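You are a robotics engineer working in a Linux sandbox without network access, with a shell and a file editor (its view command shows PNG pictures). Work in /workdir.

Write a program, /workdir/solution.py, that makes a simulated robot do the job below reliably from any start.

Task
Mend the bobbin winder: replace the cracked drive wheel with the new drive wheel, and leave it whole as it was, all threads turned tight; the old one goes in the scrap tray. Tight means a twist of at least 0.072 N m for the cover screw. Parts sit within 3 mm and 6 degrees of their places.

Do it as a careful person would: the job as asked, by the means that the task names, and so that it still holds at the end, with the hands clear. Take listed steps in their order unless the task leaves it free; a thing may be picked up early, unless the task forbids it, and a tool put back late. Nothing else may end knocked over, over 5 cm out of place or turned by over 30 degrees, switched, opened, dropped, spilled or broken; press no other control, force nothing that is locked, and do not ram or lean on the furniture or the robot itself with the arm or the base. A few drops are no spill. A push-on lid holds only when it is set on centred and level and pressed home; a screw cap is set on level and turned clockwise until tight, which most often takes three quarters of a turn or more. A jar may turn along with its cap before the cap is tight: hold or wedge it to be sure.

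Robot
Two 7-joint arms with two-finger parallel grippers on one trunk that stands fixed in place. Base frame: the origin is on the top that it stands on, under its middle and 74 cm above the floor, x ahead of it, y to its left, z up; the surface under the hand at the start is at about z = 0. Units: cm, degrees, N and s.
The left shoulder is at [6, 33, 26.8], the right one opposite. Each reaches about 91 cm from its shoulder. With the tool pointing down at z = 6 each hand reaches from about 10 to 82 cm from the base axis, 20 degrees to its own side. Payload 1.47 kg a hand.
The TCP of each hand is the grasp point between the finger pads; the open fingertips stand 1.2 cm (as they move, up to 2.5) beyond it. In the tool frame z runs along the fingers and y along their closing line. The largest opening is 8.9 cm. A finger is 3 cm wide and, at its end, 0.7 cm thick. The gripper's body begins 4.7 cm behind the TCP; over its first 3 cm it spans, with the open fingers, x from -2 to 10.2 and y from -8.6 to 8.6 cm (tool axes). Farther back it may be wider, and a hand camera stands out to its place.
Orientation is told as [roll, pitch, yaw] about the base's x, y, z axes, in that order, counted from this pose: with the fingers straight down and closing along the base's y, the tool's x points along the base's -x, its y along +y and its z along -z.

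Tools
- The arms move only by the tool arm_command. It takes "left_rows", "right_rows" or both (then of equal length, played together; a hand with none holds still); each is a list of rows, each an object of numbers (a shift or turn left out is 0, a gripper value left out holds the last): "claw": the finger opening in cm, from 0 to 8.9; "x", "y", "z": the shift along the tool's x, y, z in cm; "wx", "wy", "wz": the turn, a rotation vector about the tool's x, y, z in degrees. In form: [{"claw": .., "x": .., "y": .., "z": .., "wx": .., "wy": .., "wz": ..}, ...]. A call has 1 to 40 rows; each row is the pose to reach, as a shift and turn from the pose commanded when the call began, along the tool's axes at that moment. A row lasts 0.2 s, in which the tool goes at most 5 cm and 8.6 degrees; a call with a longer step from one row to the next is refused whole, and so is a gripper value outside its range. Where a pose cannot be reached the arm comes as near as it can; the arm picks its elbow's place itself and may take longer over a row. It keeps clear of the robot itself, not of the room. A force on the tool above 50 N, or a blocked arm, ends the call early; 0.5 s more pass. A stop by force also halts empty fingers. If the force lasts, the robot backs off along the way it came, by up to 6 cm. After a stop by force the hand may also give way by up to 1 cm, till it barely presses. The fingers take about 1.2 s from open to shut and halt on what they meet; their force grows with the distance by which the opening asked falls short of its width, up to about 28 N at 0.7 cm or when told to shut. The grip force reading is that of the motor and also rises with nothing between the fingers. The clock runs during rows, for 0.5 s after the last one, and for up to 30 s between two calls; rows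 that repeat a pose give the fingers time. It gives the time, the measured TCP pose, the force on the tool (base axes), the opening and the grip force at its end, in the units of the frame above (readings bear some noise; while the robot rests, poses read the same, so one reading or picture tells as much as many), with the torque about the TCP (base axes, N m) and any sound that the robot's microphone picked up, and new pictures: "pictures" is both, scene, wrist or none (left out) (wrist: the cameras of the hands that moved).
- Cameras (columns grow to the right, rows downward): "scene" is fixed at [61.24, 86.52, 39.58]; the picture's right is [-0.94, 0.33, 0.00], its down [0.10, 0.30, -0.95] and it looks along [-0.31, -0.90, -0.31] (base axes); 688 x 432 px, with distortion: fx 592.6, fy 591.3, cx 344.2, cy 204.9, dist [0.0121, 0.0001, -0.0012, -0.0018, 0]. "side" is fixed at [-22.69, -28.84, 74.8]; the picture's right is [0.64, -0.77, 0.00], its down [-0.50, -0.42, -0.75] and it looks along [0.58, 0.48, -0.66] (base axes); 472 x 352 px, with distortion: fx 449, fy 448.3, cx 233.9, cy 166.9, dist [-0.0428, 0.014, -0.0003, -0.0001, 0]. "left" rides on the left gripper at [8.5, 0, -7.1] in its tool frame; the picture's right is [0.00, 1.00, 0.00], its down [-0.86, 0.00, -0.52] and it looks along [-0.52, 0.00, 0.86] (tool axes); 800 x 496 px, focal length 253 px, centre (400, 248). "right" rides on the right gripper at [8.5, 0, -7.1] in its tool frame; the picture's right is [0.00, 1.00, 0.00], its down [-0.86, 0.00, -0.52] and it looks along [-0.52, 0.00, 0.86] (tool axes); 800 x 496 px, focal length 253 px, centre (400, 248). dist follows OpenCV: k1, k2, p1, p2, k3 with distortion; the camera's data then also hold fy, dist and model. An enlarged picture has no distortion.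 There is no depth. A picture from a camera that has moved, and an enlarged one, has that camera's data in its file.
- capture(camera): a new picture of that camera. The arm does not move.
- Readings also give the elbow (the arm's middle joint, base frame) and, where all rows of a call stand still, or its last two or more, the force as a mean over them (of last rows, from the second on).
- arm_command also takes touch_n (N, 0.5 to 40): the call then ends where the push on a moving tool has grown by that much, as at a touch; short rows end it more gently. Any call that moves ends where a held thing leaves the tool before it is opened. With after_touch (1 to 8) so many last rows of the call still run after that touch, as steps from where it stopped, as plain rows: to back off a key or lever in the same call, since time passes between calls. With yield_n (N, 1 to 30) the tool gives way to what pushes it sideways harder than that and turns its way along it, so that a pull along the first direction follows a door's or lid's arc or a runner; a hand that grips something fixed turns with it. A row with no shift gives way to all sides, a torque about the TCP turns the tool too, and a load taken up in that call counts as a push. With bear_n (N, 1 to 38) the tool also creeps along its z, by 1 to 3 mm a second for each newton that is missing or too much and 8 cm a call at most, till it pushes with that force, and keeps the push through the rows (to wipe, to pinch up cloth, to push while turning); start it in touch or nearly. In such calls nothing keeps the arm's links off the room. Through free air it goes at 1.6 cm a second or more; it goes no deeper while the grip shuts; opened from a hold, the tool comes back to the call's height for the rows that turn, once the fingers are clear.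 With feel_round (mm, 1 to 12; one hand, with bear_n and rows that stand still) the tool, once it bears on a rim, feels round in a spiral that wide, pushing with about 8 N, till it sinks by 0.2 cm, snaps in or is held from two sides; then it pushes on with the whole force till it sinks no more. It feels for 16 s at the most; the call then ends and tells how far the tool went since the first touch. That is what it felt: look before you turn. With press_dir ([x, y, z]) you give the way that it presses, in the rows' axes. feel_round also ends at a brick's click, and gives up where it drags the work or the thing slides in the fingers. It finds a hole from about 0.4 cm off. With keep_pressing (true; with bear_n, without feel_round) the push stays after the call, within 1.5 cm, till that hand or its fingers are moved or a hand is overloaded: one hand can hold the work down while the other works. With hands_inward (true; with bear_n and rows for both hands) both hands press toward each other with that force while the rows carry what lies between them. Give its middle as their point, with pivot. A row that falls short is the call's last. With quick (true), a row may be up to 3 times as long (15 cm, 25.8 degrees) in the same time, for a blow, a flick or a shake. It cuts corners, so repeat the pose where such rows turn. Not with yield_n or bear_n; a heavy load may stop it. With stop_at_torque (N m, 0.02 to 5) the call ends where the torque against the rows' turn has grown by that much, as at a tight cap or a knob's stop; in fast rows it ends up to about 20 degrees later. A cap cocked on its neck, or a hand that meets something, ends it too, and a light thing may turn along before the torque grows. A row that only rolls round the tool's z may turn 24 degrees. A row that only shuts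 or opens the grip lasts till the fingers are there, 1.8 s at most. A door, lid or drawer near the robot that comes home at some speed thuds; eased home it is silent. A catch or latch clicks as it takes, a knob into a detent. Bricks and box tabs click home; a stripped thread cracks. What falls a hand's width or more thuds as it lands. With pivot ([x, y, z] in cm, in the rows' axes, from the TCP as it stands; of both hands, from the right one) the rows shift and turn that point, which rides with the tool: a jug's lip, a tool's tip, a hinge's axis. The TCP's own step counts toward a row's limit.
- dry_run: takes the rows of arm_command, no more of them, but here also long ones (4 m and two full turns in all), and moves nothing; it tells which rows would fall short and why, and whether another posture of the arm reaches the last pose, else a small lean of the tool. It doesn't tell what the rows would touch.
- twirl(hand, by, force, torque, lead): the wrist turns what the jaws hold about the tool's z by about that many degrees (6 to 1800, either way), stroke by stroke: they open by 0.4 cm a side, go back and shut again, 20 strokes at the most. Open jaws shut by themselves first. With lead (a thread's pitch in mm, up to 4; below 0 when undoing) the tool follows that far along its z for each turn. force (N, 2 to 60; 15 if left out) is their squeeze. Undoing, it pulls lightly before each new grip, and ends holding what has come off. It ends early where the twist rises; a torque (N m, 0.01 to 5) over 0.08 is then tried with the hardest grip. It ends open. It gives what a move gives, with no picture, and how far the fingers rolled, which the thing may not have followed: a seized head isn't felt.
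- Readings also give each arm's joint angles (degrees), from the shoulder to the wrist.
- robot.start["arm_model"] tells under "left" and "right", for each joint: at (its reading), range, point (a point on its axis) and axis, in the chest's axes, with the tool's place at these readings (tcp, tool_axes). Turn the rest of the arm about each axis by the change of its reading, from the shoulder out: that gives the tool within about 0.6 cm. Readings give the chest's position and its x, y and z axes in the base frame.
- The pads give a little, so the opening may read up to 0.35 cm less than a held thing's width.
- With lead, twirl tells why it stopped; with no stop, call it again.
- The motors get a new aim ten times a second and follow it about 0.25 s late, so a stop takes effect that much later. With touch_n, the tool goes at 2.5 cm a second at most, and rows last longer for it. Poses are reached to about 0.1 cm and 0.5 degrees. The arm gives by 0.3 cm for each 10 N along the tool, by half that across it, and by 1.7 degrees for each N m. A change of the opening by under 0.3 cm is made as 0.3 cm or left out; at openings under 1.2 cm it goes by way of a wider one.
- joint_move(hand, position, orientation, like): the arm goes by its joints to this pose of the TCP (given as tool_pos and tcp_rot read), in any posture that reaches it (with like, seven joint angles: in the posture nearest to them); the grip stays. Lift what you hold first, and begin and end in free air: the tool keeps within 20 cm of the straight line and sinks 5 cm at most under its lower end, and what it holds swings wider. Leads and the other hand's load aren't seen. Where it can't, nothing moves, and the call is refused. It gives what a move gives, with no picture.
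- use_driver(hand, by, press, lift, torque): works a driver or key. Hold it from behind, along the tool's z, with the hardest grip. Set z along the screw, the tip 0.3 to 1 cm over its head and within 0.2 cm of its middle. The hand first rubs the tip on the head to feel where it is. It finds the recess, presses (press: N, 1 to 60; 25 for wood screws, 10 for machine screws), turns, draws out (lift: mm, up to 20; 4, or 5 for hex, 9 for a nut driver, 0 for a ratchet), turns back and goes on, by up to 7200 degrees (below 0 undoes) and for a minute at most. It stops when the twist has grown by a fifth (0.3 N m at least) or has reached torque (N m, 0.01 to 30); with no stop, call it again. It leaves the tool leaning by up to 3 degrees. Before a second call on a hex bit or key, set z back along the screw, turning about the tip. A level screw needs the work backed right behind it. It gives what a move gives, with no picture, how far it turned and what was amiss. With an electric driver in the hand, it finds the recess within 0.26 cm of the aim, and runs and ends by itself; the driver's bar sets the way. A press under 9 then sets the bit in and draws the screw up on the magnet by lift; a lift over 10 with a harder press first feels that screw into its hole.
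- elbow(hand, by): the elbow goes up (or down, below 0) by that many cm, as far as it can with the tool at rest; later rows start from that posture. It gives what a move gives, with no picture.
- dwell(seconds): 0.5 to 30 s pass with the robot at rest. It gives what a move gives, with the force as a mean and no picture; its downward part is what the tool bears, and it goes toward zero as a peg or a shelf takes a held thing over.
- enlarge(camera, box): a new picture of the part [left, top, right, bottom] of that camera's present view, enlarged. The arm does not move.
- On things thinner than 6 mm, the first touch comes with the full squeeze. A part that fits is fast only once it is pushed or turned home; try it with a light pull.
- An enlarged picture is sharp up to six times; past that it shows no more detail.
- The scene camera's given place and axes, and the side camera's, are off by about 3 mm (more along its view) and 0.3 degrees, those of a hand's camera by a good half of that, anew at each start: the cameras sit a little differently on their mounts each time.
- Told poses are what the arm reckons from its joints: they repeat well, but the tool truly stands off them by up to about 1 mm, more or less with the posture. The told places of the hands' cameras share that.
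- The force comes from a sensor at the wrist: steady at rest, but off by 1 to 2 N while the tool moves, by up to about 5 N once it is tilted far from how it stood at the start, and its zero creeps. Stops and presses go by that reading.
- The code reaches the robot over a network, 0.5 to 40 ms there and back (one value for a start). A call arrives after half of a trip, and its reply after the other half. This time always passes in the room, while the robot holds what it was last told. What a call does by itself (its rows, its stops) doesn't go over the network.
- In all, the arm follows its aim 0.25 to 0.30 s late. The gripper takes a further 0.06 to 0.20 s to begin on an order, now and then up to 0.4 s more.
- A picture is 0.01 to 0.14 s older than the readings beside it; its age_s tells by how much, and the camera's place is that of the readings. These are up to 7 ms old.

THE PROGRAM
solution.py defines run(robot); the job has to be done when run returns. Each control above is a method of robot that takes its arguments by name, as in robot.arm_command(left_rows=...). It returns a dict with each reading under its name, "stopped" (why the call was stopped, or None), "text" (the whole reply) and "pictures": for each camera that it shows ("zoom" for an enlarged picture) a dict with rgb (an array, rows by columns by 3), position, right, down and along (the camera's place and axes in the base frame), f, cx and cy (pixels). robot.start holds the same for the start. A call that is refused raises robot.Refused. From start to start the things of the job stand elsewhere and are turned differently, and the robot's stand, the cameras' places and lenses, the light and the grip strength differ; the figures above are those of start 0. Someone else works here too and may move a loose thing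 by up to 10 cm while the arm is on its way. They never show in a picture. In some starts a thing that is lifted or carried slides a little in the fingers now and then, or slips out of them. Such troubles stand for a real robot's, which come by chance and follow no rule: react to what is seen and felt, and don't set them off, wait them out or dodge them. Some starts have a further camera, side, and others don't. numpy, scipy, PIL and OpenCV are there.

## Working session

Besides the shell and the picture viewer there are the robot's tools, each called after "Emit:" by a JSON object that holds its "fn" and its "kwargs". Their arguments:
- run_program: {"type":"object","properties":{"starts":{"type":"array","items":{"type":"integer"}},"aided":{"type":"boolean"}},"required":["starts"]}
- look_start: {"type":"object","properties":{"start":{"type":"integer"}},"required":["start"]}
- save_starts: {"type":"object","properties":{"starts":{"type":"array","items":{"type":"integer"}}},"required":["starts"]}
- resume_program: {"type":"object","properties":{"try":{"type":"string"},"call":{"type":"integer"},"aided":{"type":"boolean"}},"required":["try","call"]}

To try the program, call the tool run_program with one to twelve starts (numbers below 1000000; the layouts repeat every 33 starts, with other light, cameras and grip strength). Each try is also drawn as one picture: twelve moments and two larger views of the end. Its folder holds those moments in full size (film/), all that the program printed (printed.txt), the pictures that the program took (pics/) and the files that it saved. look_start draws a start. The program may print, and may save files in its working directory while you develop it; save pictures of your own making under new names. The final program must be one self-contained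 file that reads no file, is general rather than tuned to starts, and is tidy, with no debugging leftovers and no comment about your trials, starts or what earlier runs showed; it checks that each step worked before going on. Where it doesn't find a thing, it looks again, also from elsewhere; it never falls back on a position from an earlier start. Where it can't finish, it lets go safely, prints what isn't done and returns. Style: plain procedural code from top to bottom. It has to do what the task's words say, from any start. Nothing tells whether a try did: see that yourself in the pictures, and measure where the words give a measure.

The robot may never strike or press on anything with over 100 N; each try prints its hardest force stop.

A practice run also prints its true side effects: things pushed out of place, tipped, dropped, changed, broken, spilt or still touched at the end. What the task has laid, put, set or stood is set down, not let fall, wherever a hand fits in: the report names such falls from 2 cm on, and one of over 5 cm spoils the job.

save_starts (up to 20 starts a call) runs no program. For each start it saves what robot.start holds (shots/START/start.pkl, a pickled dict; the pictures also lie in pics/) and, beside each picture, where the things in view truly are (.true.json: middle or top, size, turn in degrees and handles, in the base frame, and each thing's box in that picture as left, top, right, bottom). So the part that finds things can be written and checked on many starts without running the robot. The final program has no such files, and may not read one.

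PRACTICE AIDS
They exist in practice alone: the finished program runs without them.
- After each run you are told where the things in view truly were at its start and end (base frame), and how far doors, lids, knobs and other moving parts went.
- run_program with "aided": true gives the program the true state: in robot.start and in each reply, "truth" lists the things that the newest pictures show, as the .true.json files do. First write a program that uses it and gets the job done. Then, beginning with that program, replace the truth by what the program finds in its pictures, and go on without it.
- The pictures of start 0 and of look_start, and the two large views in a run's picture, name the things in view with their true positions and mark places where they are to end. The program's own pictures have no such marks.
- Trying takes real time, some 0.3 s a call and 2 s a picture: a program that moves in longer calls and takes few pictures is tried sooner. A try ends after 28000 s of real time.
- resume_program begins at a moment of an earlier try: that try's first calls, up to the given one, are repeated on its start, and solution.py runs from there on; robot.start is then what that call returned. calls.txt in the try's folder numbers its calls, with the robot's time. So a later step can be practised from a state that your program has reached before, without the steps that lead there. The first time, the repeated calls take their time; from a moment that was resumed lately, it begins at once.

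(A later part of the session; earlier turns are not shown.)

```bash
cd /workdir; cat src/p3.py
```

```text
# ---------------------------------------------------------------- room for the hands

def hand_points(opening):
    """Points all over the fingers, and points all over the rest of a hand, in the tool frame."""
    def fill(*boxes):
        lines = [[np.linspace(a, b, int((b - a) / 1.5) + 2) for a, b in box] for box in boxes]
        return np.vstack([np.stack(np.meshgrid(*axes), -1).reshape(-1, 3) for axes in lines])
    y = opening / 2
    tips = fill([(-1.5, 1.5), (-y - 0.9, y + 0.9), (-1, fingertip(opening))], [(-2, 2), (-y - 3.5, y + 3.5), (-4.7, -2)])
    palm_and_camera = fill([(-2.5, 2.5), (-7, 7), (-7.7, -4.7)], [(2, 11.4), (-2.6, 2.6), (-10.2, -5.8)])
    wrist = [spin(angle) @ [5.5, 0, z] for angle in range(0, 360, 20) for z in (-8, -11, -14, -17, -21, -25)]
    return tips, np.vstack([palm_and_camera, wrist])


def room(points, but=()):
    """How far each point is from the things on the table, the named ones left out."""
    least = np.full(points.shape[:-1], 99.0)
    for name in where:
        if name in BULK and name not in (*but, *lost, *family('hand')):
            at, axes = pose_of(name)
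            local = (points - at) @ axes
            for middle, half, height in BULK[name]:
                over = np.maximum(local[..., 2] - height, -local[..., 2] - 1)
                if name == 'leaflet':
                    over = np.maximum(over, 0.5 * local[..., 2] - 0.866 * local[..., 1])
                least = np.minimum(least, np.maximum(box_distance(local, middle, half), over))
    return least


def carried(points, poses):
    return np.array([at + points @ axes.T for at, axes in poses])


def has_room(pose, opening, working_on):
    """Whether a hand fits at this pose; its fingers may come close to what they work on."""
    if span(pose[0] - 31 * pose[1][:, 2], BASE['right']) < 16:     # the wrist
        return False
    tips, body = (carried(points, [pose]) for points in hand_points(opening))
    near = [name for name in family(working_on) if name != 'body']
    return room(tips + 0.3 * UP, near).min() > 0.3 and min(room(body).min(), body[..., 2].min()) > 0.8


def free_spots(radius):
    """Empty places on the table for a thing of this radius, the handiest first."""
    spindle = pose_of('winder')[0]
    places = grid(spindle, 44, 1.0)
    green = plan(views, 'table', places)
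    for name in where:
        if where[name][0] == 'table' and name in GRIP:
            green[np.linalg.norm(places - pose_of(name)[0], axis=-1) < 4] = 1
    margin = np.minimum(cv2.distanceTransform(np.uint8(green > 0.4), cv2.DIST_L2, 5), room(places)) - radius
    out = np.linalg.norm(places - BASE['right'], axis=-1)
    cost = (np.linalg.norm(places - spindle, axis=-1) + 3 * np.maximum(7 - margin, 0)
            + 3 * np.maximum(np.abs(out - 40) - 13, 0) + 3 * np.maximum(24 - np.linalg.norm(places, axis=-1), 0)
            + 3 * np.maximum(30 - np.linalg.norm(places - BASE['left'], axis=-1), 0))
    spots = []
    for k in np.argsort(cost, axis=None):
        spot = places.reshape(-1, 3)[k]
        if margin.flat[k] > 2.5 and all(span(spot, other) > 6 for other in spots):
            spots.append(spot)
            if len(spots) == 8:
                break
    return spots


# ---------------------------------------------------------------- moving the hands

def call(control, **arguments):
    try:
        now.update(getattr(now['robot'], control)(**arguments))
    except now['robot'].Refused as reason:
        raise Mishap(f'the robot refuses: {reason}') from None


def force(hand='right'):
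    return np.array(now[hand + '_ft_force'], float)


def steps(start, poses, shift=4.8, swing=8.4):
    """The poses, with more between them so that no step is too long."""
    out = []
    for at, axes in poses:
        line, w = at - start[0], rotvec(start[1].T @ axes)
        n = int(np.ceil(max(1, np.linalg.norm(line) / shift, np.linalg.norm(w) / swing)))
        out += [(start[0] + line * k / n, start[1] @ turn(w * k / n)) for k in range(1, n + 1)]
        start = at, axes
    return out


def as_rows(hand, poses, claw=None):
    rows, w = [], ZERO
    for pose in poses:
        shift, axes = compose(inverse(aim[hand]), pose)
        short = rotvec(axes)
        w = min(short, short - 360 * unit(short + 1e-12), key=lambda v: np.linalg.norm(v - w))
        rows.append(dict(zip(('x', 'y', 'z', 'wx', 'wy', 'wz'), np.round(np.r_[shift, w], 4).tolist())))
        if claw is not None:
            rows[-1]['claw'] = float(claw)
    return rows


def reachable(*legs):
    """Whether the arms can follow these legs one after another; each is a hand and its poses."""
    stages = [dict(aim)]
    for hand, poses in legs:
        stages += [{**stages[-1], hand: pose} for pose in poses]
    rows = {hand + '_rows': as_rows(hand, [stage[hand] for stage in stages[1:]]) for hand, _ in legs}
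    try:
        return 'every row is in reach' in now['robot'].dry_run(**rows)['text']
    except now['robot'].Refused:
        return False


def play(hand, poses, claw=None, **options):
    """Move a hand through the poses. Returns why it was stopped, if it was."""
    for k in range(0, len(poses), 40):
        part = poses[k:k + 40]
        call('arm_command', **{hand + '_rows': as_rows(hand, part, claw)}, **options)
        stopped = now['stopped']
        if not stopped and 'bear_n' not in options and np.linalg.norm(tool_pose(hand)[0] - part[-1][0]) > 1.6:
            stopped = 'the arm fell short'
        follow_aim(hand, part, stopped, 'bear_n' in options)
        name = in_hand()
        if name and hand == 'right' and (now['right_width'] < 0.6 * now['held width'] or SLIPPED in str(stopped)):
            lose(name)
            raise Mishap(f'the {name} slipped out of the fingers')
        if stopped:
            return stopped
    return None


def follow_aim(hand, poses, stopped, pressed):
    """Keep track of the commanded pose, from which the next rows will count."""
    at, axes = tool_pose(hand)
    if stopped:
        line = steps(aim[hand], poses, 0.05, 0.5)
        poses = [min(line, key=lambda p: np.linalg.norm(p[0] - at) + 4 * np.linalg.norm(p[1] - axes))]
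    off, twist = at - poses[-1][0], rotvec(poses[-1][1].T @ axes)
    if pressed:
        share = 1.0
    elif np.linalg.norm(force(hand)) > 2.5 and not stopped:
        share = 0.0
    elif np.linalg.norm(off) > 0.25 or np.linalg.norm(twist) > 1.2:
        share = 1.0
    else:
        share = 0.0 if stopped else 0.25
    aim[hand] = poses[-1][0] + share * off, poses[-1][1] @ turn(share * twist)


def move(pose, hand='right', shift=4.8, **options):
    """Move a hand along a straight line. Where the right arm falls short, it goes on with a lower elbow."""
    for _ in range(4):
        stopped = play(hand, steps(aim[hand], [pose], shift), **options)
        if stopped or hand == 'left' or aim[hand][0][2] < pose[0][2] + 0.3 or now['right_elbow'][2] < 38:
            break
        call('elbow', hand=hand, by=-4)
    return stopped


def set_claw(opening, hand='right'):
    play(hand, [aim[hand]], opening)


def press(hand, push):
    """Lower a hand onto what is close under it, and on until it pushes with this force. Returns whether it does."""
    wanted = force(hand)[2] + push
    move(raised(aim[hand], -2.1), hand, 0.25, touch_n=4)
    for _ in range(10):
        missing = wanted - force(hand)[2]
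        if missing < 1.5 or move(raised(aim[hand], -min(0.4, 0.025 * missing)), hand, 0.08):
            break
    return wanted - force(hand)[2] < 5


def roll_at(hand, at, yaw):
    """The wrist's roll: 0 when the camera faces away from the arm's base."""
    return wrap(yaw - heading(at - BASE[hand]) - 180)


def present_roll(hand):
    joint = now[hand + '_joint angles'][6] * (1 if hand == 'left' else -1)
    return joint + wrap(roll_at(hand, aim[hand][0], yaw_of(aim[hand][1])) - joint)


def arcs(hand, goal):
    """Ways to the goal round the arm's base, seen from above: the direct one, then one that keeps closer in."""
    def polar(at, axes):
        return np.r_[heading(at - BASE[hand]), span(at, BASE[hand]), roll_at(hand, at, yaw_of(axes)),
                     rotvec(spin(-yaw_of(axes)) @ axes @ DOWN)]
    first, last = polar(*aim[hand]), polar(*goal)
    first[2] = present_roll(hand)
    is_far = abs(last[2] - first[2]) > 30 or span(aim[hand][0], goal[0]) > 12
    for most in (99, 28) if is_far else (99,):
        between = [np.r_[min(knot[0], 68), np.clip(knot[1], 24, most), knot[2:]]    # wide of the trunk and the base
                   for knot in (first, last) if is_far and (knot[0] > 72 or not 22 < knot[1] < most)]
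        arc = [first]
        for a, b in zip([first] + between, between + [last]):
            d = b - a
            n = max(1, np.hypot(np.radians(d[0]) * max(a[1], b[1]), d[1]) / 5.5,
                    np.hypot(d[0] + d[2], np.linalg.norm(d[3:])) / 20)
            arc += list(np.linspace(a, b, int(np.ceil(n)) + 1)[1:])
        yield [(BASE[hand] + spin(v[0])[:, 0] * v[1], spin(v[0] + v[2] + 180) @ turn(v[3:]) @ DOWN) for v in arc]


def route(hand, goal, then=()):
    """A way to the goal that is just high enough to clear everything.

    Gives None where the arm could not follow that way, and then these further poses.
    """
    def lifted(lowest):
        return [raised(pose, z) for pose, z in zip(arc, np.linspace(*np.maximum(ends, lowest), len(arc)))]

    def is_clear(way):
        swept = carried(points, steps(way[0], way, 2.5, 20))
        return swept[..., 2].min() > 0.8 and room(swept).min() > min(2.0 if len(way) > 2 else 0.8, from_wall - 0.3)
    points = np.vstack(hand_points(now[hand + '_width']))
    if hand == 'right' and in_hand():
        at, axes = tool_pose()
        points = np.vstack([points, (outlines([in_hand()], at)[0][::3] - at) @ axes, where[in_hand()][1]])
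    ends, from_wall = (aim[hand][0][2], goal[0][2]), room(carried(points, [raised(aim[hand], 60)])).min()
    heights = np.arange(min(ends), max(*ends, 44) + 1)
    for arc in arcs(hand, goal):
        if is_clear(lifted(heights[-1])):
            lowest = next(z for z in heights if is_clear(lifted(z)))
            way = lifted(lowest)
            way = [way[0]] * 2 * bool(lowest > ends[0]) + way[1:] + [way[-1], goal] * bool(lowest > ends[1])
            return way if reachable((hand, way + list(then))) else None
    return None


def travel(goals, hand='right', claw=None):
    """Take a hand through free air to the first of these poses that it can reach."""
    for goal in goals:
        way = route(hand, goal)
        if way:
            stopped = play(hand, steps(aim[hand], way, 6, 21), claw, quick=True)
            if stopped:
                raise Mishap(f'the {hand} hand was stopped on its way: {stopped}')
            if now[hand + '_elbow'][2] < 46 and goal[0][2] > 7:
                call('elbow', hand=hand, by=30)
            return goal
    raise Mishap(f'the {hand} hand cannot get there')


def make_reachable(pose):
    """Lower the right elbow until the hand can go straight on to this pose."""
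    for _ in range(6):
        if reachable(('right', [pose])):
            return
        if now['right_elbow'][2] > 38:
            call('elbow', hand='right', by=-4)
    raise Mishap('the right arm cannot reach down there')


def stances(at, leans=(0,), yaws=range(0, 360, 20), most=165):
    """Pairs of yaw and lean for the right hand at a place, the easiest first."""
    def effort(stance):
        roll = roll_at('right', at, stance[0])
        if in_hand() and abs(slant()) > 30:     # a hand that has to lie level points best across the arm
            return abs(abs(roll) - 90)
        return abs(roll) + 0.6 * abs(roll - present_roll('right')) + 25 * abs(stance[1])
    return sorted(((yaw, lean) for yaw in yaws for lean in leans if abs(roll_at('right', at, yaw)) < most), key=effort)


def pick(options, complaint):
    """The first of the options; after each mishap in this step, the next one, as far as they go."""
    first = list(itertools.islice(options, now['mishaps'] + 1))
    if not first:
        raise Cramped(complaint)
    return first[-1]


def choose(options, goal, opening, working_on, rise):
    """An option whose goal has room for the right hand and can be reached from above. For a lying thing, the first."""
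    poses = ((option, goal(*option)) for option in options)
    good = (option for option, pose in poses
            if has_room(pose, opening, working_on) and route('right', drawn_back(pose, rise), [pose]))
    return pick(itertools.islice(good, 1 if is_lying(working_on) else None), f'the hand cannot get at the {working_on}')
```

```bash
cd /workdir; sed -n 1,470p src/p4.py
```

```text
# ---------------------------------------------------------------- looking

def wide_view(hand='right'):
    call('capture', camera=hand)
    return dict(now['pictures'][hand], hand=hand, fingers=fingers(*tool_pose()))


def zoom(points, margin):
    """An enlarged picture of these points and what is round them, from the right hand's camera."""
    eye, axes = compose(tool_pose(), (LENS_PLACE, LENS_AXES))
    points = np.vstack([points + margin * side * axis for axis in axes.T[:2] for side in (-1, 1)])
    size = np.array([800, 496])
    pixels = np.clip(project(dict(eye=eye, axes=axes, f=253.0, middle=size / 2), points), 0, size)
    low, high = pixels.min(0), pixels.max(0)
    half = size / 2 * max(1 / 5, *(high - low) / size)
    middle = np.clip((low + high) / 2, half, size - half)
    call('enlarge', camera='right', box=np.round(np.r_[middle - half, middle + half]).astype(int).tolist())
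    return dict(now['pictures']['zoom'], hand='right', fingers=fingers(*tool_pose()))


def close_up(names, margin=0.8):
    return zoom(outlines([name for name in names if name != 'body'], tool_pose()[0])[0], margin)


def slacks_of(name):
    """How far a thing, and each part on it, may be off the pose that is noted for it."""
    level = (0.4, 0.4, 0.02, 0, 0, 3 * (name in ('winder', 'stand', 'cover')))
    slacks = {name: level if tilt_of(pose_of(name)[1]) < 2 else (0.4, 0.4, 0.04, 2, 2, 5)}
    for part in family(name)[1:]:
        lean = 2 * (part == 'driver')
        loose = (0.04, 0.04, 0.2 if part in SCREWS else 0.03, lean, lean, 0.5 * (part == 'cover'))
        slacks[part] = FIXED if part == 'body' else loose
    return slacks


def best_fit(picture, slacks, starts, enough=GOOD_MATCH):
    """Fit from one first shift after another, until the edges match well. Returns the share and the changes."""
    best = -1.0, None
    for start in starts:
        changes, shares = fit([picture], slacks, np.array(start, float))
        if shares['all'] > best[0]:
            best = shares['all'], changes
        if best[0] > enough:
            break
    return best


def measure(name, **looser):
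    """Measure a thing and the parts on it, if it is about where it is thought to be."""
    slacks = dict(slacks_of(name), **looser)
    share, changes = best_fit(close_up(slacks), slacks, NUDGES)
    if share > FAIR_MATCH:
        adopt(changes)
    return share > FAIR_MATCH


def spot(name, pictures, middle, reach):
    """Find a thing by its colours, near the middle."""
    score, pose = max((search([picture], name, middle, reach) for picture in pictures), key=lambda hit: hit[0])
    if score > 0.2:
        attach(name, 'table', pose)
    return score > 0.2


def recognise_screw(name, at):
    """Look for a screw's silhouette. One that points away from the camera may be standing on its head."""
    picture = zoom(at + 0.6 * UP, 2.0)
    score, (middle, axes) = search([picture], 'lying screw', at, 1.0, at[2])
    away = abs(wrap(heading(axes[:, 0]) - heading(middle - picture['position']))) < 15
    if score > FAIR_MATCH and away and (name in lost or tilt_of(pose_of(name)[1]) > 120):
        attach(name, 'table', (middle - 0.58 * axes[:, 0], DOWN))
    elif score > FAIR_MATCH:
        attach(name, 'table', resting(name, middle, axes @ turn(RESTS[name][0])))
    return score > FAIR_MATCH


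def recognise(name, at):
    """Look closely whether a thing lies about this place, in any of the ways that it can."""
    def guess(axes):
        attach(name, 'table', resting(name, at, axes))
        shift, score = best_shift(picture, name, grid(ROUND, width / 2, width / 20).reshape(-1, 3), blur=length / 32)
        return score, pose_of(name)[0] + shift, axes
    if name in SCREWS:
        return recognise_screw(name, at)
    (_, width, length), before, found = np.sort(size_of(name)), where[name], []
    picture = zoom(at + 0.6 * UP, 0.9 * length)
    for rest in RESTS[name]:
        yaws = range(0, 180, 8) if name == 'cover' else range(0, 360, 8) if rest[1] % 180 else [0]
        for _, *pose in sorted((guess(spin(yaw) @ turn(rest)) for yaw in yaws), key=lambda hit: -hit[0])[:2]:
            for slack, doubt in (((0.02, 0, 0), 0.0), ((0.3, 6, 6), 0.1)):      # lying flat, or propped on something
                attach(name, 'table', pose)
                changes, shares = fit([picture], {name: (0.5, 0.5, *slack, 6)}, ZERO, np.geomspace(width / 8, 0.04, 6))
                adopt(changes)
                in_view = visible([], outlines([name], tool_pose()[0])[0], camera(picture)).mean() > 0.8
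                if in_view and shares['all'] - doubt > GOOD_MATCH and np.linalg.norm(changes[name][:3]) < length / 4:
                    found.append((shares['all'] - doubt + shares['count'] / 600, where[name]))
    _, where[name] = max(found + [(0, before)], key=lambda hit: hit[0])
    return bool(found)


def find(name, reach):
    """Look for a thing from where the hand is."""
    if name not in RESTS:
        return spot(name, [wide_view()], pose_of(name)[0], reach)
    if not any(recognise(name, at) for at in strays(wide_view(), name)[:6]):
        return False
    lost.discard(name)
    if span(pose_of(name)[0], pose_of('winder')[0]) < 0.4:
        attach(name, 'winder')
    return True


def locate(name):
    """Measure a thing from where the hand is, or else look around for it."""
    at, axes = pose_of(name)
    if is_lying(name):
        return recognise(name, at - resting(name, ZERO, axes)[0]) or find(name, 16)
    if name == 'stand' and in_hand() and slant() < -45:     # out of a level hand's sight, but bolted down
        return True
    if name in SHAPE and measure(name):
        return True
    return find(name, 16) and (name not in SHAPE or measure(name))


def lookout(azimuth, out, roll=0.0, height=40.0, hand='right'):
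    return BASE[hand] + spin(azimuth)[:, 0] * out + height * UP, attitude(azimuth + 180 + roll, 12)


def hunt(name):
    """Look for a thing from high up: first around its last place, then all over the table."""
    at = pose_of(name)[0]
    azimuth, out = heading(at - BASE['right']), np.clip(span(at, BASE['right']), 26, 60)
    nearby = [(azimuth, out, roll, 28) for roll in (0, -80, 80)]
    for view in nearby + LOOKOUTS:
        if route('right', lookout(*view)):
            travel([lookout(*view)], claw=None if in_hand() else 8.8)
            if find(name, 25 if view in nearby else 60):
                return True
    return False


def is_known(name):
    """Whether it is known where a thing is, after looking for it if it was lost."""
    return name not in lost or find(name, 16) or hunt(name)


def approach(target, goal, options, opening, rise, back=0.0):
    """Choose how to get at the target, go over it and measure it. Returns the chosen option."""
    for _ in range(5):
        option = choose(options(), goal, opening, target, rise)
        before, (at, axes) = pose_of(target)[0], drawn_back(goal(*option), rise)
        arm = at + back * spin(yaw_of(axes))[:, 0] - before
        travel(((before + spin(angle) @ arm, spin(angle) @ axes) for angle in (0, 45, -45, 90, -90, 135, -135)),
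               claw=None if in_hand() else opening)
        if not locate(target):
            if not hunt(target):
                raise Mishap(f'the {target} is nowhere to be seen')
        elif span(before, pose_of(target)[0]) < 1.2 and has_room(goal(*option), opening, target):
            return option
    raise Mishap(f'cannot get a good look at the {target}')


def check_hold():
    """Measure how the held thing sits in the fingers."""
    name = in_hand()
    picture, yaw = close_up([name], 2.0 if name == 'driver' else 1.0), 1.5 * (name == 'cover' or slant() < -45)
    depth = BULK[name][0][2] - GRIP[name][1]
    shifts = [(x, 0, z) for x in (0, 0.4, -0.4) for z in (0, -0.3, 0.3, -0.6, 0.6, 1.0, 1.4, 1.9, 2.5) if z < depth]
    share, changes = best_fit(picture, {name: (0.6, 0.15, 1.5, 0.7, 6, yaw)}, shifts, 0.88)
    if name != 'driver':
        firm = best_fit(picture, {name: (0.2, 0.15, 0.03, 0.7, 1.5, yaw)}, [ZERO])
        share, changes = firm if firm[0] > share - 0.06 else (share, changes)
    if share < (GOOD_MATCH if name == 'driver' else FAIR_MATCH):
        raise Mishap(f'cannot see how the {name} sits in the fingers')
    adopt(changes)


def hangs(name):
    """Look whether a screw hangs in its hole in the cover. If not, note it as stuck beside the hole, or as lost."""
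    where[name] = HUNG[name]
    picture = close_up([name])
    shift, _ = best_shift(picture, name, grid(ROUND, 1.2, 0.03).reshape(-1, 3))
    share, changes = best_fit(picture, {name: (0.2, 0.2, 0.05, 3, 3, 0)}, [shift @ pose_of('cover')[1], ZERO])
    adopt(changes)
    if share < 0.58:
        lose(name)
    elif span(changes[name], ZERO) > 0.4:
        attach(name, 'table')
    return where[name][0] == 'cover'


def survey():
    """Find everything on the table, and move the left hand out of the way."""
    for hand in BASE:
        aim[hand] = tool_pose(hand)
        move(raised(aim[hand], max(0, 34 - aim[hand][0][2])), hand)
    azimuth = max(-42, heading(aim['left'][0] - BASE['left']))
    travel((lookout(azimuth, out, hand='left') for out in (32, 36, 28)), 'left')
    views[:] = [wide_view('left')]
    wanted = ['winder', 'tray', 'stand', 'new wheel']
    for view in LOOKOUTS:
        if wanted and route('right', lookout(*view)):
            travel([lookout(*view)])
            views.append(wide_view())
            wanted = [name for name in wanted if not spot(name, views[-2:], (28, -10), 50)]
    if wanted:
        raise Mishap('cannot see the ' + ' or the '.join(wanted))
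    find_leaflet()
    where['driver'] = 'stand', SEAT['driver'] * UP, LEVEL
    where['body'] = 'winder', ZERO, LEVEL
    for name in ('old wheel', 'cover', 'collar', 'bobbin'):
        where[name] = 'winder', SEAT[name] * UP, LEVEL
    for name, x in SCREWS.items():
        where[name] = 'winder', np.array([x, 0, HEAD_TIGHT]), LEVEL
    rest_left()


def find_leaflet():
    """Find the leaflet; the wall runs close behind it, along the table like the screwdriver's stand."""
    first = [dict(now['robot'].start['pictures'][hand], hand=hand) for hand in BASE]
    score, (at, axes) = search(views + first, 'leaflet', (30, -10), 50)
    if score < 0.15:
        raise Mishap('cannot see where the leaflet stands')
    attach('leaflet', 'table', (at, axes))
    along = spin(square_to('stand', heading(axes[:, 0])))
    corners = [at + axes @ [x, 19.3, 0] for x in (-21, 21)]
    attach('wall', 'table', (max(corners, key=lambda corner: corner @ along[:, 1]), along))


def rest_left():
    """Take the left hand to where it is least in the way."""
    def crowding(pose):
        return sum(max(0, 33 - span(pose[0], pose_of(name)[0])) for name in ('winder', 'tray', 'new wheel'))
    rests = [lookout(azimuth, out, 0, 42, 'left') for out in (44, 37, 30) for azimuth in range(-50, 61, 10)]
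    travel(sorted((pose for pose in rests if has_room(pose, 12, 'winder')), key=crowding), 'left', 0)


def calibrate():
    """Learn how the right camera sits on its mount, by looking at the winder from three sides."""
    def goal(yaw, lean):
        return at_height(pose_of('winder')[0], 18), attitude(yaw, lean)
    middle, _ = approach('winder', goal, lambda: stances(pose_of('winder')[0]), 8.8, 0)
    pictures = [close_up(family('winder'))]
    for side in (1, -1):
        travel(goal(middle + side * angle, 0) for angle in (115, 90, 60, 30, 0))
        pictures.append(close_up(family('winder')))
    fit_mount(pictures)


def fit_mount(pictures):
    """Shift the camera so that these pictures agree on the winder's place, then refine by all their edges."""
    slacks, starts = slacks_of('winder'), sorted(grid(ROUND, 1.0, 0.5).reshape(-1, 3), key=np.linalg.norm)
    seen = np.array([best_fit(picture, slacks, starts, 0.8)[1]['winder'][:3] for picture in pictures])
    axes = np.array([camera(picture)['axes'] for picture in pictures])
    shift = np.linalg.lstsq(np.vstack(axes - axes.mean(0)), np.hstack(seen.mean(0) - seen), rcond=0.2)[0]
    adopt({'mount': np.r_[shift, ZERO], 'winder': np.r_[(seen + axes @ shift).mean(0) * (1, 1, 0), ZERO]})
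    changes, shares = fit(pictures, dict(slacks, mount=np.full(6, 0.2)))
    if shares['all'] < GOOD_MATCH:
        raise Mishap('the winder does not look the same from all sides')
    adopt(changes)


# ---------------------------------------------------------------- taking and putting

def upright(axes):
    """The lean of these axes, without their yaw."""
    return axes @ spin(-heading(axes[:, 0]))


def yaws_on(name, *angles):
    """Yaws of the hand at these angles to a thing's length, either way round."""
    return [heading(pose_of(name)[1][:, 0]) + half + angle for half in (0, 180) for angle in angles]


def square_to(name, yaw):
    return min(yaws_on(name, 0), key=lambda other: abs(wrap(other - yaw)))


def opening_for(name):
    return GRIP[name][2] + is_lying(name) * (3 * ('wheel' in name) + 0.6 * (name in SCREWS))


def grasp_options(name):
    """The stances in which a thing can be gripped. A lying one is best taken with the camera toward its top."""
    support, (at, axes) = where[name][0], pose_of(name)
    if name == 'cover' and abs(axes[2, 0]) < 0.7:
        return stances(at, (0,), yaws_on(name, 0), 180 if support == 'table' else 165)
    if is_lying(name):
        askew = (180, 0, 90, -90, 150, -150, 30, -30)[:8 if size_of(name).max() < 5 else 2]
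        return stances(at) if tilt_of(axes) > 165 else [(heading(axes[:, 2]) + angle, 0) for angle in askew]
    if support == 'stand':
        return stances(at, (0,), yaws_on(name, 0, 90))
    if support == 'winder':
        return stances(at, (0,), yaws_on(support, 0, -25, 25)) if 'wheel' in name else stances(at)
    return stances(at, (0, -12, 12)) + stances(at, (-22, 22, -27, -32, -40), range(0, 360, 8))


def grasp_pose(name, yaw, lean=0.0):
    """Where the tool has to be to grip a thing. A lying one is gripped near its top, or else on the camera's side."""
    at, axes = pose_of(name)
    if name == 'cover' or is_lying(name):
        yaw = min((option[0] for option in grasp_options(name)), key=lambda other: abs(wrap(other - yaw)))
    if is_lying(name):
        low, high = bounds(name, spin(-yaw) @ axes)
        length, width, _ = high - low
        along, across, _ = (spin(-yaw) @ axes)[:, 2]
        aside = 1.05 * length if name in SCREWS and abs(across) < 0.25 else max(0, length / 2 - 2.6)
        way = 1 if along > 0.5 else -1
        tips = at_height((low + high) / 2, max(low[2] + 0.1, high[2] - 3))
        return at + spin(yaw) @ (tips + (way * aside, 0, fingertip(width))), attitude(yaw)
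    width, height, _ = GRIP[name]
    tool = upright(axes) @ attitude(yaw, lean)
    point = np.array([-0.7 * np.sign(lean), 0, fingertip(width)])
    return at + axes[:, 2] * (height + 0.8 * abs(np.sin(np.radians(lean)))) - tool @ point, tool


def carry_pose(at, yaw):
    """The tool's pose that brings the held thing upright to this place."""
    return compose((at, spin(yaw)), inverse(where[in_hand()][1:]))


def put_pose(place, yaw, lean):
    """The tool's pose in which the held thing, or else a finger beside it, comes down on this place."""
    (_, offset, axes), tool = where[in_hand()], attitude(yaw, lean)
    at = resting(in_hand(), place, tool @ axes)[0] - tool @ offset
    return at_height(at, max(at[2], place[2] - min(hand_points(now['held width'])[0] @ tool[2]))), tool


def grip(name, pose):
    """Come down round a thing from above and take hold of it."""
    at, axes = pose_of(name)
    width = size_of(name, pose[1].T @ axes)[1] if is_lying(name) else GRIP[name][0]
    over = at[2] + bounds(name, axes)[1][2] + 0.6 + fingertip(width) - pose[0][2]
    travel([drawn_back(pose, over + 2.5)], claw=opening_for(name))
    make_reachable(pose)
    if not move(drawn_back(pose, over)):
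        move(pose, shift=0.5, touch_n=5)
    if aim['right'][0][2] > pose[0][2] + 0.3:
        raise Mishap(f'the fingers do not get down round the {name}')
    set_claw(0)
    now['held width'] = now['right_width']
    if now['held width'] < 0.3:
        lose(name)
    is_askew = abs(axes[:, 2] @ pose[1][:, 1]) > 0.25
    if name in lost or abs(now['held width'] - width) > 0.25 + (0.7 if is_askew else 0.08) * width:
        raise Mishap(f'the fingers did not close on the {name}')
    twist = yaw_of(axes.T @ tool_pose()[1])
    twisted[name] = twisted.get(name, 0) + twist
    attach(name, 'hand', (at, axes if name == 'cover' and is_lying(name) else axes @ spin(twist)))


def let_go(name, support, pose):
    """Open the fingers, draw them off, and look whether the thing has stayed where it was put."""
    attach(name, support, pose)
    set_claw(max(GRIP[name][2], now['held width'] + 1.1))
    move(raised(aim['right'], BULK[name][0][2] - GRIP[name][1] + 4.5))
    if tilt_of(pose[1]) > 0.1 and support == 'table':
        lose(name)
    elif best_fit(close_up([name]), {name: (0.4, 0.4, 0.2, 2, 2, 3 * (name == 'cover'))}, NUDGES)[0] < FAIR_MATCH:
        raise Mishap(f'the {name} has not stayed where it was put')


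def drag(name):
    """Draw a thing that cannot be gripped into the open, with the shut fingers pressed on its top."""
    def top():
        at, axes = pose_of(name)
        return at + at_height(middle_of(name, axes), bounds(name, axes)[1][2])

    def goal(yaw, lean, sideways):
        tool = spin(yaw) @ turn([sideways, lean, 0]) @ DOWN
        return top() - tool @ [-np.clip(0.9 * lean, -1.3, 1.3), -0.5 * np.sign(sideways), fingertip(0)], tool

    def options():
        return [(*stance, sideways) for sideways in (0, -15, 15, -28, 28)
                for stance in stances(top(), (0, -22) if sideways else (0, -1, 1, -22, 22), range(0, 360, 30))]

    def openness(way):
        places = top() + np.linspace(0.2, 1, 5)[:, None] * way
        return np.minimum(room(places, family(name)), np.linalg.norm(places - BASE['right'], axis=1) - 8).sum()
    pose = goal(*approach(name, goal, options, 0, 6.0))
    travel([raised(pose, 1.2)])
    move(raised(pose, -0.6), shift=0.2, touch_n=4)
    ways = sorted((6 * spin(angle)[:, 0] for angle in range(0, 360, 20)), key=openness, reverse=True)
    ends = ((aim['right'][0] + way - 0.35 * UP, pose[1]) for way in ways)
    move(next((end for end in ends if has_room(end, 0, name) and reachable(('right', [end]))), pose), shift=0.4, touch_n=15)
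    move(raised(aim['right'], 6))
    lose(name)


def take(name):
    """Pick a thing up from wherever it is, unless something else turns out to be needed first."""
    def goal(yaw, lean):
        return grasp_pose(name, yaw, lean)
    if not is_known(name):
        raise Mishap(f'the {name} is nowhere to be seen')
    support = where[name][0]
    target = support if support in ('winder', 'stand') else name
    try:
        option = approach(target, goal, lambda: grasp_options(name), opening_for(name),
                          8.0 if size_of(name).max() > 4 else 6.5)
    except Cramped:
        if target != name:
            raise
        return drag(name)
    if target == 'cover' and not is_lying(name) and not all([hangs(part) for part in family(name)[1:]]):
        return
    pose, grasp = pose_of(name), goal(*option)
    grip(name, grasp)
    clear = {'winder': SPINDLE_TIP, 'stand': STAND_TOP}.get(support, pose[0][2] + 1.0) + 1.2
    if move(drawn_back(aim['right'], 8.0) if option[1] else raised(aim['right'], clear - pose[0][2]), shift=0.5, touch_n=12):
        now['stuck'] = name
        move(grasp)
        let_go(name, support, pose)
        raise Mishap(f'the {name} does not come free')
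    if name == 'cover':
        where.update(HUNG)
        lost.difference_update(SCREWS)


def set_down(name, pose, support, floor):
    travel([raised(pose, 2.2)])
    make_reachable(raised(pose, -0.3))
    move(raised(pose, -0.5), shift=0.25, touch_n=3)
    at, axes = pose_of(name)
    askew = tilt_of(axes) > 5 and support == 'table'
    let_go(name, support, (at, axes) if askew else (at_height(at, floor), spin(heading(axes[:, 0]))))


def park(name, away=0.0):
    """Set the held thing down on a free part of the table, as nearly upright as the hand can lean.

    One that cannot stand is laid down. One that lies the wrong way round in the fingers is turned for a better grip.
    """
    wanted = -slant() if slant() < 45 else 0
    if name in (*SCREWS, 'driver'):
        wanted = 0 if 45 < abs(slant()) < 135 else 90
    leans = sorted({min(wanted, most) for most in (90, 78, 70, 64, 56)}, reverse=True)
    spots = [at for at in free_spots(max(2.2, 0.55 * size_of(name).max())) if span(at, pose_of(name)[0]) >= away]
    options = [(at, yaw, lean) for lean in leans for at in spots for yaw, _ in stances(at)[:6]]
    option = choose(options, put_pose, GRIP[name][2], name, 5.0)
    set_down(name, put_pose(*option), 'table', 0.0)


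def scrap(name):
    """Lay the held thing in the middle of the scrap tray."""
    def goal(yaw, lean):
        return put_pose(at_height(pose_of('tray')[0], TRAY_FLOOR), yaw, lean)
    option = approach('tray', goal, lambda: stances(pose_of('tray')[0], (0, -12, 12, -22, 22)), GRIP[name][2], 14.0)
    set_down(name, goal(*option), 'tray', TRAY_FLOOR)


def feel_in(goal, slack):
    """Lower the held thing to within the slack of its goal; where it catches, feel round for the way on."""
    for _ in range(3):
        move((at_height(aim['right'][0], goal[0][2] - 0.3), goal[1]), shift=0.2, touch_n=4)
        if tool_pose()[0][2] > goal[0][2] + slack:
            play('right', [aim['right']] * 4, bear_n=9, feel_round=3, press_dir=(-goal[1][2]).tolist())
        if tool_pose()[0][2] < goal[0][2] + slack:
            return


def hang(name):
    """Put the held screw back into its hole in the cover, feeling for the hole with its tip."""
    def goal(yaw, _):
        at, axes = pose_of('cover')
        return carry_pose(at + axes @ [SCREWS[name], 0, COVER_TOP - SEAT['cover'] + SCREW_LENGTH - 0.7], yaw)
    option = approach('cover', goal, lambda: stances(pose_of('cover')[0]), GRIP[name][2], 6.0, -0.08 * slant())
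    travel([raised(goal(*option), 2.0)])
    check_hold()
    at, axes = goal(*option)
```

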